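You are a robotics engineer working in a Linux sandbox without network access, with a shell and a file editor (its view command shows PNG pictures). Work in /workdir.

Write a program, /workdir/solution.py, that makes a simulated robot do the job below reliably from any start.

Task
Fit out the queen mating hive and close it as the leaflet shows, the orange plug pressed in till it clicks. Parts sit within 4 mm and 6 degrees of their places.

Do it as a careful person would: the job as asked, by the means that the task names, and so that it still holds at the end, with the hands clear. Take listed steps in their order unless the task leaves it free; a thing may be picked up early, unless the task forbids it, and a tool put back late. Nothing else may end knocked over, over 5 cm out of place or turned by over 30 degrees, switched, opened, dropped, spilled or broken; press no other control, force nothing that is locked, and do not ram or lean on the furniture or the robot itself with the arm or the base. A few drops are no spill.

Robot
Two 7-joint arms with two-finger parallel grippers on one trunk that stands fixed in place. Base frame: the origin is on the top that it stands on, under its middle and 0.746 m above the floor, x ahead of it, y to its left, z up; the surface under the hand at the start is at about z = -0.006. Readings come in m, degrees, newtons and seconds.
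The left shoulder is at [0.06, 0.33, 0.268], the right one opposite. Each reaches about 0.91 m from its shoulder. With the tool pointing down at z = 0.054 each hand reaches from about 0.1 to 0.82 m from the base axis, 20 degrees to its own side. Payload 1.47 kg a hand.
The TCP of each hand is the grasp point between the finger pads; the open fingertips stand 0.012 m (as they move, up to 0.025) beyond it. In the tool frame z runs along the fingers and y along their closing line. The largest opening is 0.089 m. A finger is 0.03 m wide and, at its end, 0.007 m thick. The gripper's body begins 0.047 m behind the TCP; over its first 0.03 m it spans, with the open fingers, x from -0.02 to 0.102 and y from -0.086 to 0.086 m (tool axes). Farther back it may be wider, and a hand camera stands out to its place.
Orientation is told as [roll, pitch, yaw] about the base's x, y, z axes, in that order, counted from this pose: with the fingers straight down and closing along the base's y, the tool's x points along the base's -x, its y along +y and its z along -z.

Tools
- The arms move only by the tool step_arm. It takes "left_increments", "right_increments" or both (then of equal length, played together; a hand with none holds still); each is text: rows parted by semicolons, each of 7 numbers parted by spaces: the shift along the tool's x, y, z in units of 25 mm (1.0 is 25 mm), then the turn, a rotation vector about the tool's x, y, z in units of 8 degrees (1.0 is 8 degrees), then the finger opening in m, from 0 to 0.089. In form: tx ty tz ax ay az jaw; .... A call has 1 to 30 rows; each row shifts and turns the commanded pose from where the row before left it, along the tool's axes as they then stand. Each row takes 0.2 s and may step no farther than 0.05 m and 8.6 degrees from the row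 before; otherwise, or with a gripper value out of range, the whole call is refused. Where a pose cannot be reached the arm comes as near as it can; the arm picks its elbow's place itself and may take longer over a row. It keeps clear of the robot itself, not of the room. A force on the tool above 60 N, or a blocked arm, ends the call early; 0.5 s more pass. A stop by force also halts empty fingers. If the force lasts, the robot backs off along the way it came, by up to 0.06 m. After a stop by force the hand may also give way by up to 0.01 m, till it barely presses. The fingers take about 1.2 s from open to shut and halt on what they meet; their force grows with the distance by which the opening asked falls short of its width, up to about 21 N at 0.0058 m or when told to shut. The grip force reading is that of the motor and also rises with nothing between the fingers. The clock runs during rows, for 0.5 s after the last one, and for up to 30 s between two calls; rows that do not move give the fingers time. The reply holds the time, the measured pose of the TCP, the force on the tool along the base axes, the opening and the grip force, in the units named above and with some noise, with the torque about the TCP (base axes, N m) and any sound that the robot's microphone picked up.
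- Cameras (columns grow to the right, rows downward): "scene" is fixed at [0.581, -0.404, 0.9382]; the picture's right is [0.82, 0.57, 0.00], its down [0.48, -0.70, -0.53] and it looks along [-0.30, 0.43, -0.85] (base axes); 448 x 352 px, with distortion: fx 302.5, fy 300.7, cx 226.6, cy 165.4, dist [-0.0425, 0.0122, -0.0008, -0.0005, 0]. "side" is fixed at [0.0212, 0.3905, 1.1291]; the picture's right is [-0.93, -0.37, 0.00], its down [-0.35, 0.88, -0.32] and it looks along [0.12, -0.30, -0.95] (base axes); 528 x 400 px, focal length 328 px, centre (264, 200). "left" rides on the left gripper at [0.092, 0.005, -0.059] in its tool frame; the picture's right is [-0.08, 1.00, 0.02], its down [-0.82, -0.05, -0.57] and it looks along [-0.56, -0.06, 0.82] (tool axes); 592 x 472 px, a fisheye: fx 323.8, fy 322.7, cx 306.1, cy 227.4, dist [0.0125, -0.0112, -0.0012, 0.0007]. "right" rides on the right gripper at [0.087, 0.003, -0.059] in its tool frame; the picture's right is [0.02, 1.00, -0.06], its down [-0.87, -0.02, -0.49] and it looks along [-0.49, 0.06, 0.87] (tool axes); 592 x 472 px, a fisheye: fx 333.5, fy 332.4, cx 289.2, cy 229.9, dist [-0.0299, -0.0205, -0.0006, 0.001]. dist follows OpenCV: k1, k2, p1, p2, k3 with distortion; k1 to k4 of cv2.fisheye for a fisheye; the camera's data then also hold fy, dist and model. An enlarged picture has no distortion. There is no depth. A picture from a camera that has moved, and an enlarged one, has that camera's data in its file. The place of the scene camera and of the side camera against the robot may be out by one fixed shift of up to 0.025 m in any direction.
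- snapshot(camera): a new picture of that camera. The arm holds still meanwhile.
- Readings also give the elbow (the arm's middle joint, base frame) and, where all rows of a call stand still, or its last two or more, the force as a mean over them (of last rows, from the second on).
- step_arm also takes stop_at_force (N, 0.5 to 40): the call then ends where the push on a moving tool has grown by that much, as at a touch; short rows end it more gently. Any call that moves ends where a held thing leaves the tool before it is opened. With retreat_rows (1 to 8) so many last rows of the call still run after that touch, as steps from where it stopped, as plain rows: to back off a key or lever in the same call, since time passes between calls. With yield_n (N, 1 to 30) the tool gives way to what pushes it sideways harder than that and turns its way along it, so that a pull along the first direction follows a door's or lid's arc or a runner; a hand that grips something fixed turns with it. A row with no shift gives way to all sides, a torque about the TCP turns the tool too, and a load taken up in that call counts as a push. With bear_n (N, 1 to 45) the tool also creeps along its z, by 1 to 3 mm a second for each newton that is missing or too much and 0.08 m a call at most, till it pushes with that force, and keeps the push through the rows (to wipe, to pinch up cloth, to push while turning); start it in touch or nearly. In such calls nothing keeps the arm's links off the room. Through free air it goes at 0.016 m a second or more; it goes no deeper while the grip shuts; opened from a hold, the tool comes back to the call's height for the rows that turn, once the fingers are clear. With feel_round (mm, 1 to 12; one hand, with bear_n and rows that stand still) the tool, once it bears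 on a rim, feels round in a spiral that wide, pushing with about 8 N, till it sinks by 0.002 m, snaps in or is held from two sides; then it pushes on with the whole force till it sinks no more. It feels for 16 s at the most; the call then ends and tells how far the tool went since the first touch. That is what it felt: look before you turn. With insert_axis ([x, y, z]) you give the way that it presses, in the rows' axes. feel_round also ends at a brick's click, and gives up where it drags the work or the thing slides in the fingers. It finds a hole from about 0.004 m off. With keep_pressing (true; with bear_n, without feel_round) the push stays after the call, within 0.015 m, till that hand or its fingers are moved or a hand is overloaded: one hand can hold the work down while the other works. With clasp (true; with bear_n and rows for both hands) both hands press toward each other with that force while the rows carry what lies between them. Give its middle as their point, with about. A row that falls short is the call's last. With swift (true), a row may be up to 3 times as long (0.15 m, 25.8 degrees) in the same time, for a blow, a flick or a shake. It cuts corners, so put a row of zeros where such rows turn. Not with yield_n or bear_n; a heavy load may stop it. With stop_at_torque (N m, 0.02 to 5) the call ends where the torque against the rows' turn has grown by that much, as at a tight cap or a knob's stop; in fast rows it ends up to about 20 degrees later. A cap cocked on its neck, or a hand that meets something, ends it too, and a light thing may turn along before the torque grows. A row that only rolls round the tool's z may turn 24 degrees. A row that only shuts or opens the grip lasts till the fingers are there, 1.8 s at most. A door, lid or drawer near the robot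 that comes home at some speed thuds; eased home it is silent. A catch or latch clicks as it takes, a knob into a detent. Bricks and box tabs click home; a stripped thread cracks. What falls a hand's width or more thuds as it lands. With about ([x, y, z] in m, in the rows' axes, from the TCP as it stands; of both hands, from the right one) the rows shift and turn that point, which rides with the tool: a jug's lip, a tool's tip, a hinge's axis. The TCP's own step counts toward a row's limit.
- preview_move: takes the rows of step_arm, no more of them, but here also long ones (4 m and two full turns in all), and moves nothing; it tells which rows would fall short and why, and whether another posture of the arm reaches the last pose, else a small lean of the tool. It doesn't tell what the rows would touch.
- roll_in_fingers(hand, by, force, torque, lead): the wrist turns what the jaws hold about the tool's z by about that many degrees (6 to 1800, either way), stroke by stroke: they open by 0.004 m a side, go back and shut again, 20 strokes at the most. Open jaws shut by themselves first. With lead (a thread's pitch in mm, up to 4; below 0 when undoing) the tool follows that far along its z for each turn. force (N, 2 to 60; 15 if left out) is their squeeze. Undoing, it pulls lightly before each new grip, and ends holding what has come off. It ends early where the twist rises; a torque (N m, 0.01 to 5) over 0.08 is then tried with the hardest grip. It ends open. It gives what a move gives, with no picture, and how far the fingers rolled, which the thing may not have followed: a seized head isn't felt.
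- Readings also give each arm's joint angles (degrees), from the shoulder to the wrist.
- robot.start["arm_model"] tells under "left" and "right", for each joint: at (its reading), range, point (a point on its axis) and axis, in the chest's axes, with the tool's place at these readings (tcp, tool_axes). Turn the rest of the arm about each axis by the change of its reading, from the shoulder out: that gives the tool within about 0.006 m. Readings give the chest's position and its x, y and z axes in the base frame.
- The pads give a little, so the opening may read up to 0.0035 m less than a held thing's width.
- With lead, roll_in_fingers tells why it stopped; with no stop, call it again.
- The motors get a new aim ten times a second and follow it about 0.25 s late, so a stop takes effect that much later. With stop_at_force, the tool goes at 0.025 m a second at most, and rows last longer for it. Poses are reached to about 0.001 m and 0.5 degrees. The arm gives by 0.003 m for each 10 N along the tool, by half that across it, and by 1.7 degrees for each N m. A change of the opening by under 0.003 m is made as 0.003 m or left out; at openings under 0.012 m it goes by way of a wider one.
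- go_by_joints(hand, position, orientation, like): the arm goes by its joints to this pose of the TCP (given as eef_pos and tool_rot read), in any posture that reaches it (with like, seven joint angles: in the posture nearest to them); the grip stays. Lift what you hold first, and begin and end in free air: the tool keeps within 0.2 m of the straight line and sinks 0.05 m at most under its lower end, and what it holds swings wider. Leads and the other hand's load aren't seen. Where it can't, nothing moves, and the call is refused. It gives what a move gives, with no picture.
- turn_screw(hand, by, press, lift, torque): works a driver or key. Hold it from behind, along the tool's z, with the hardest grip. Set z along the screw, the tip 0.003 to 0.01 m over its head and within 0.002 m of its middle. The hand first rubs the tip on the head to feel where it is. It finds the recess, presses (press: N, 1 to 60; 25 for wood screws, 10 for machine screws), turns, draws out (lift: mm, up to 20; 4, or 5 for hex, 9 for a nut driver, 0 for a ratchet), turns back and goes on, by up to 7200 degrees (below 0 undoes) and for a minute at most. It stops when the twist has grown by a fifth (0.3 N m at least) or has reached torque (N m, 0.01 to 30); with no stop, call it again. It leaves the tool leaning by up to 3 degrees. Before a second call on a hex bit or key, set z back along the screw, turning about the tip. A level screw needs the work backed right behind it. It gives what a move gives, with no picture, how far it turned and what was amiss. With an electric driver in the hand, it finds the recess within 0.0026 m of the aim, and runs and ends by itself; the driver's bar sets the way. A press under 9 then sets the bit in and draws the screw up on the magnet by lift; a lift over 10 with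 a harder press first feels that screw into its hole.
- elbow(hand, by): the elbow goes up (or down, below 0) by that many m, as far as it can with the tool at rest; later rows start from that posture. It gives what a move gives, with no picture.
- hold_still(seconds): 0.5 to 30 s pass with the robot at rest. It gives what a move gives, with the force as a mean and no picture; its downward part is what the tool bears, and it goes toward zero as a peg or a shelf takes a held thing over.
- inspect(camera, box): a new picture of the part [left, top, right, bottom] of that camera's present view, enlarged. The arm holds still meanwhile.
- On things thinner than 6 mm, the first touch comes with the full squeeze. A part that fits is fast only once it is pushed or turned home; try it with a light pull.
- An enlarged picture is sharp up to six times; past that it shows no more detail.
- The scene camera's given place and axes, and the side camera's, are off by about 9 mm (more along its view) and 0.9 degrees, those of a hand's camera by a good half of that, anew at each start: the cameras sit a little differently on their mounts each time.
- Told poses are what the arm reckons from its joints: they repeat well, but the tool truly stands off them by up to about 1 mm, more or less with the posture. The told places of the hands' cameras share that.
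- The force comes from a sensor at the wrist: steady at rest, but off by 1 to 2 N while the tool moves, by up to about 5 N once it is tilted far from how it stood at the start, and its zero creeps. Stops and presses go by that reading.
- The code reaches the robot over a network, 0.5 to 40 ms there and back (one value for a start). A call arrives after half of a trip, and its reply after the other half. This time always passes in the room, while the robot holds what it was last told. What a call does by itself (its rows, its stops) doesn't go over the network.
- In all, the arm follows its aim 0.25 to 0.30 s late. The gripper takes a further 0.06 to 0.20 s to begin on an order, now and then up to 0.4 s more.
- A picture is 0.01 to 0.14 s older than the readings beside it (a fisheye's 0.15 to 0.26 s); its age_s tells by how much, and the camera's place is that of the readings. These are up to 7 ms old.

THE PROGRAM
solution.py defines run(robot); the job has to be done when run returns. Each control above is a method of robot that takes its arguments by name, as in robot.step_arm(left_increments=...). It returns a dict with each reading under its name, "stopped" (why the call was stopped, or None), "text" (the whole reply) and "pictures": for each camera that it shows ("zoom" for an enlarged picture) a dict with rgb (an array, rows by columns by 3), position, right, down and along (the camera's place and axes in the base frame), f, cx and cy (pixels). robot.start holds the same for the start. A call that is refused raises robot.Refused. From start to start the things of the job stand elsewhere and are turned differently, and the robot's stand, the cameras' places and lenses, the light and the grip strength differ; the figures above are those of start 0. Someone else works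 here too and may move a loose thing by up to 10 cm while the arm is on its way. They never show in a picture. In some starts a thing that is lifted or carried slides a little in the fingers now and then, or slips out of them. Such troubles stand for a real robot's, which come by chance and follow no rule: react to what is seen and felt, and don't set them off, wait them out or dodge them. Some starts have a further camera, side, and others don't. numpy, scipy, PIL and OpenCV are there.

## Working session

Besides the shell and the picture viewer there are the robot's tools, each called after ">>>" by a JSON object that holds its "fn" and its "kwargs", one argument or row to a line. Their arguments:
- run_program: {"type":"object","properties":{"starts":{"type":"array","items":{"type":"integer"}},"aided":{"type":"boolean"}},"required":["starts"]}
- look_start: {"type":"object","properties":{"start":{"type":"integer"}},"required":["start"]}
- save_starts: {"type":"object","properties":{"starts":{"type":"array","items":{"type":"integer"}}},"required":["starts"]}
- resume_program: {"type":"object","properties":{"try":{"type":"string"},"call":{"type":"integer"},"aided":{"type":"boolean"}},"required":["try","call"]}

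Start 0 reads:
clock: 0.0
left_eef_pos: [0.4125, 0.2105, 0.2807]
left_tool_rot: [-0.1, 0.0, 0.1]
left_contact_force: [0.0, 0.0, 0.0]
left_wrist_torque: [0.0, 0.0, 0.0]
left_finger_gap: 0.0889
left_grip_force: 0.0
left_joint angles: [91.9, -43.6, -54.8, 126.3, -34.5, 83.8, -129.5]
left_elbow: [0.1092, 0.5089, 0.5009]
right_eef_pos: [0.3793, -0.0951, 0.3755]
right_tool_rot: [0.0, 0.0, 0.1]
right_contact_force: [0.0, 0.0, 0.0]
right_wrist_torque: [0.0, 0.0, 0.0]
right_finger_gap: 0.0889
right_grip_force: 0.0
right_joint angles: [47.6, -15.4, -9.4, 108.4, -2.5, 86.8, -141.4]
right_elbow: [0.048, -0.3559, 0.5641]
chest position: [0.0, 0.0, 0.268]
chest axes: [[1.0, 0.0003, 0.0], [-0.0003, 1.0, 0.0], [0.0, 0.0, 1.0]]
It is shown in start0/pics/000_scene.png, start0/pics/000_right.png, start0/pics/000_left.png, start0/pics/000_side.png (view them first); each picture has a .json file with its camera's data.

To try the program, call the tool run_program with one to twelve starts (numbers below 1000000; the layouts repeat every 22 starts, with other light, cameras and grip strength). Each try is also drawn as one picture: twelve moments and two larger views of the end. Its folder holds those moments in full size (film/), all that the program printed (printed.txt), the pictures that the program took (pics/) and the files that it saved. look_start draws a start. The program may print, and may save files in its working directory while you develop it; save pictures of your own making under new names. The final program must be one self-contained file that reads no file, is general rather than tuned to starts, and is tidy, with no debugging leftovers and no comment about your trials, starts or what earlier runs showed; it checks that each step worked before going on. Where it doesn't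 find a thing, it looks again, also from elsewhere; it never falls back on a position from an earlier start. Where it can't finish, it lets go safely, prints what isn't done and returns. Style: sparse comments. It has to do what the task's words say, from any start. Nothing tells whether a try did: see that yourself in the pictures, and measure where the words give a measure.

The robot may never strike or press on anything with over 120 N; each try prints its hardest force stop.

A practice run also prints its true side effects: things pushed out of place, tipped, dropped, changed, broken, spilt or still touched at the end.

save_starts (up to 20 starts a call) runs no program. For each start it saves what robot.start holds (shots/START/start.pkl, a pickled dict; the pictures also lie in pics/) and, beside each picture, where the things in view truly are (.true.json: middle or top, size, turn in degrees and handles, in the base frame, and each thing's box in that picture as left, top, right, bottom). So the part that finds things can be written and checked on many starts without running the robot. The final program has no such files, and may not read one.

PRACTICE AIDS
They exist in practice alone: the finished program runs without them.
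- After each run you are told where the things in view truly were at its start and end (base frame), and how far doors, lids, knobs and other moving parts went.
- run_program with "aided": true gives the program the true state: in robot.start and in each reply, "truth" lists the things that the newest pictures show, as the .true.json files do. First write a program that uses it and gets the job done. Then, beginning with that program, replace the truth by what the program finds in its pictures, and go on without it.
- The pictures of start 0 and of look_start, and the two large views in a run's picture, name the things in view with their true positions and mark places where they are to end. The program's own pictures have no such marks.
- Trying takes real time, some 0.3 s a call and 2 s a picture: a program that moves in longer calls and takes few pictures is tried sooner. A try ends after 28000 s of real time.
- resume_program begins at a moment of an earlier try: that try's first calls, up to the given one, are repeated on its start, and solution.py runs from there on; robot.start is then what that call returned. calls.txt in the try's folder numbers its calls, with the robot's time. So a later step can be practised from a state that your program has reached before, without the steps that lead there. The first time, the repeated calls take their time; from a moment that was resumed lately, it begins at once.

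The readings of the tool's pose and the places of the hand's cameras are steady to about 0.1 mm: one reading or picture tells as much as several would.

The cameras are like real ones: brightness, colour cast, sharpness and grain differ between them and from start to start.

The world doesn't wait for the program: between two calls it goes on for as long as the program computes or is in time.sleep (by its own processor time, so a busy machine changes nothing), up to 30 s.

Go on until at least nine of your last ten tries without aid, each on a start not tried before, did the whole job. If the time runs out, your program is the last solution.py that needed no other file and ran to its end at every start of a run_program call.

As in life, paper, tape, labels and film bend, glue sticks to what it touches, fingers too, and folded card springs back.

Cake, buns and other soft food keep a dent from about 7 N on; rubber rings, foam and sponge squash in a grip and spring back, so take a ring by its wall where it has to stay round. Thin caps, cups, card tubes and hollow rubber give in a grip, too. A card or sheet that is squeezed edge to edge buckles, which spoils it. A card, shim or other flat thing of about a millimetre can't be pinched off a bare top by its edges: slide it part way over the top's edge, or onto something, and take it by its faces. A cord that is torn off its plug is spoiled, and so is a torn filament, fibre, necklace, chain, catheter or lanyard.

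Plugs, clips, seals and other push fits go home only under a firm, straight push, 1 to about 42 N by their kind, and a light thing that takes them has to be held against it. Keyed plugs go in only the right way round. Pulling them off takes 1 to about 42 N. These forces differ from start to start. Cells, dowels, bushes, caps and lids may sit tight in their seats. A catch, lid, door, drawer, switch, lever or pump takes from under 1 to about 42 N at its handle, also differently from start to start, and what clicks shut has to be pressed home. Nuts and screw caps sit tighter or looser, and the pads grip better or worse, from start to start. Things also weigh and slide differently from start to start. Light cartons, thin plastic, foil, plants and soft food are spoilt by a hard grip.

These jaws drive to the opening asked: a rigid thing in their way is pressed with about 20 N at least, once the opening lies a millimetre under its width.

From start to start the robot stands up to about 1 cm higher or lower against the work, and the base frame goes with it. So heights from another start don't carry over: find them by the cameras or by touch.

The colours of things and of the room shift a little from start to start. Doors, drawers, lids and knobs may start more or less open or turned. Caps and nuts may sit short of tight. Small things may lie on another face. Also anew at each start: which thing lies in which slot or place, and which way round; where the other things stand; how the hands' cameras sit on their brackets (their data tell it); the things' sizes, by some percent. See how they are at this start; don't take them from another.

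```bash
cd /workdir; ls -laR . | head -50; cat start0/pics/*.json; nproc; free -g
```

```text
.:
total 16
drwxr-xr-x  4 agent agent 4096 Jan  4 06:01 .
drwxr-xr-x 22 root  root  4096 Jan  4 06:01 ..
drwxr-xr-x  2 agent agent 4096 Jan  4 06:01 pics
drwxr-xr-x  3 agent agent 4096 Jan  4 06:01 start0

./pics:
total 8
drwxr-xr-x 2 agent agent 4096 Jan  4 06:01 .
drwxr-xr-x 4 agent agent 4096 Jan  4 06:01 ..

./start0:
total 12
drwxr-xr-x 3 agent agent 4096 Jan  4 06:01 .
drwxr-xr-x 4 agent agent 4096 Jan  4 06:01 ..
drwxr-xr-x 2 agent agent 4096 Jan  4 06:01 pics

./start0/pics:
total 1388
drwxr-xr-x 2 agent agent   4096 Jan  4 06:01 .
drwxr-xr-x 3 agent agent   4096 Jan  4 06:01 ..
-rw-r--r-- 1 agent agent    273 Jan  1  1970 000_left.json
-rw-r--r-- 1 agent agent 347349 Jan  1  1970 000_left.png
-rw-r--r-- 1 agent agent    276 Jan  1  1970 000_right.json
-rw-r--r-- 1 agent agent 407766 Jan  1  1970 000_right.png
-rw-r--r-- 1 agent agent    276 Jan  1  1970 000_scene.json
-rw-r--r-- 1 agent agent 251370 Jan  1  1970 000_scene.png
-rw-r--r-- 1 agent agent    199 Jan  1  1970 000_side.json
-rw-r--r-- 1 agent agent 381322 Jan  1  1970 000_side.png
{"position": [0.321, 0.2153, 0.3399], "right": [0.0754, 0.9971, -0.0161], "down": [0.8223, -0.053, 0.5665], "along": [0.564, -0.056, -0.8239], "f": 323.8, "cx": 306.1, "cy": 227.4, "fy": 322.7, "dist": [0.0125, -0.0112, -0.0012, 0.0007], "model": "fisheye", "age_s": 0.207}{"position": [0.291, -0.0925, 0.4338], "right": [-0.0191, 0.9977, 0.0646], "down": [0.8696, -0.0153, 0.4936], "along": [0.4934, 0.0657, -0.8673], "f": 333.5, "cx": 289.2, "cy": 229.9, "fy": 332.4, "dist": [-0.0299, -0.0205, -0.0006, 0.001], "model": "fisheye", "age_s": 0.166}{"position": [0.581, -0.404, 0.9382], "right": [0.8229, 0.5682, 0.0], "down": [0.4827, -0.6991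, -0.5275], "along": [-0.2997, 0.4341, -0.8495], "f": 302.5, "cx": 226.6, "cy": 165.4, "fy": 300.7, "dist": [-0.0425, 0.0122, -0.0008, -0.0005, 0], "model": "radial", "age_s": 0.116}{"position": [0.0212, 0.3905, 1.1291], "right": [-0.9299, -0.3679, 0.0], "down": [-0.3488, 0.8817, -0.3177], "along": [0.1169, -0.2954, -0.9482], "f": 327.9, "cx": 264.0, "cy": 200.0, "age_s": 0.115}2
               total        used        free      shared  buff/cache   available
Mem:               3           0           3           0           0           3
Swap:              0           0           0
```

View /workdir/start0/pics/000_scene.png

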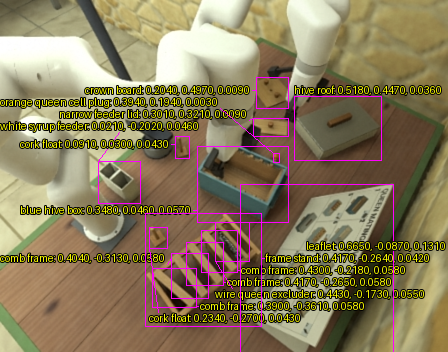

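View /workdir/start0/pics/000_right.png

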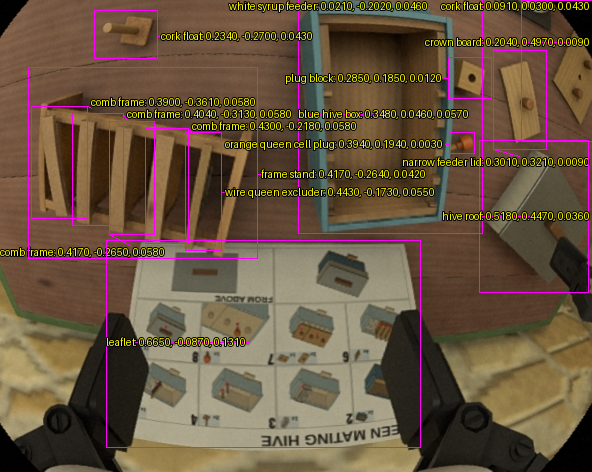

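View /workdir/start0/pics/000_left.png

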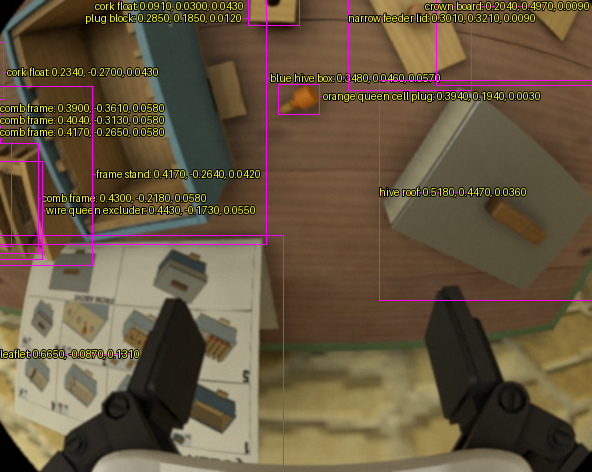

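View /workdir/start0/pics/000_side.png

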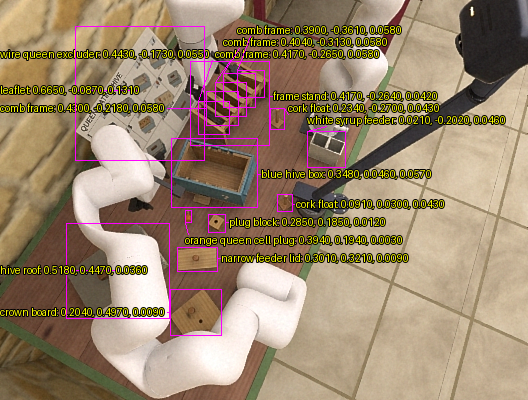

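>>> {"fn": "save_starts", "kwargs": {
  "starts": [0,1,2,3,4,5,6,7,8,9,10,11,12,13,14,15,16,17,18,19]
}}

```text
shots/0: start.pkl, pics/000_scene.true.json, pics/000_right.true.json, pics/000_left.true.json, pics/000_side.true.json
shots/1: start.pkl, pics/000_scene.true.json, pics/000_right.true.json, pics/000_left.true.json, pics/000_side.true.json
shots/2: start.pkl, pics/000_scene.true.json, pics/000_right.true.json, pics/000_left.true.json, pics/000_side.true.json
shots/3: start.pkl, pics/000_scene.true.json, pics/000_right.true.json, pics/000_left.true.json, pics/000_side.true.json
shots/4: start.pkl, pics/000_scene.true.json, pics/000_right.true.json, pics/000_left.true.json, pics/000_side.true.json
shots/5: start.pkl, pics/000_scene.true.json, pics/000_right.true.json, pics/000_left.true.json, pics/000_side.true.json
shots/6: start.pkl, pics/000_scene.true.json, pics/000_right.true.json, pics/000_left.true.json, pics/000_side.true.json
shots/7: start.pkl, pics/000_scene.true.json, pics/000_right.true.json, pics/000_left.true.json, pics/000_side.true.json
shots/8: start.pkl, pics/000_scene.true.json, pics/000_right.true.json, pics/000_left.true.json, pics/000_side.true.json
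shots/9: start.pkl, pics/000_scene.true.json, pics/000_right.true.json, pics/000_left.true.json, pics/000_side.true.json
shots/10: start.pkl, pics/000_scene.true.json, pics/000_right.true.json, pics/000_left.true.json, pics/000_side.true.json
shots/11: start.pkl, pics/000_scene.true.json, pics/000_right.true.json, pics/000_left.true.json, pics/000_side.true.json
shots/12: start.pkl, pics/000_scene.true.json, pics/000_right.true.json, pics/000_left.true.json, pics/000_side.true.json
shots/13: start.pkl, pics/000_scene.true.json, pics/000_right.true.json, pics/000_left.true.json, pics/000_side.true.json
shots/14: start.pkl, pics/000_scene.true.json, pics/000_right.true.json, pics/000_left.true.json, pics/000_side.true.json
shots/15: start.pkl, pics/000_scene.true.json, pics/000_right.true.json, pics/000_left.true.json, pics/000_side.true.json
shots/16: start.pkl, pics/000_scene.true.json, pics/000_right.true.json, pics/000_left.true.json, pics/000_side.true.json
shots/17: start.pkl, pics/000_scene.true.json, pics/000_right.true.json, pics/000_left.true.json, pics/000_side.true.json
shots/18: start.pkl, pics/000_scene.true.json, pics/000_right.true.json, pics/000_left.true.json, pics/000_side.true.json
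shots/19: start.pkl, pics/000_scene.true.json, pics/000_right.true.json, pics/000_left.true.json, pics/000_side.true.json
```

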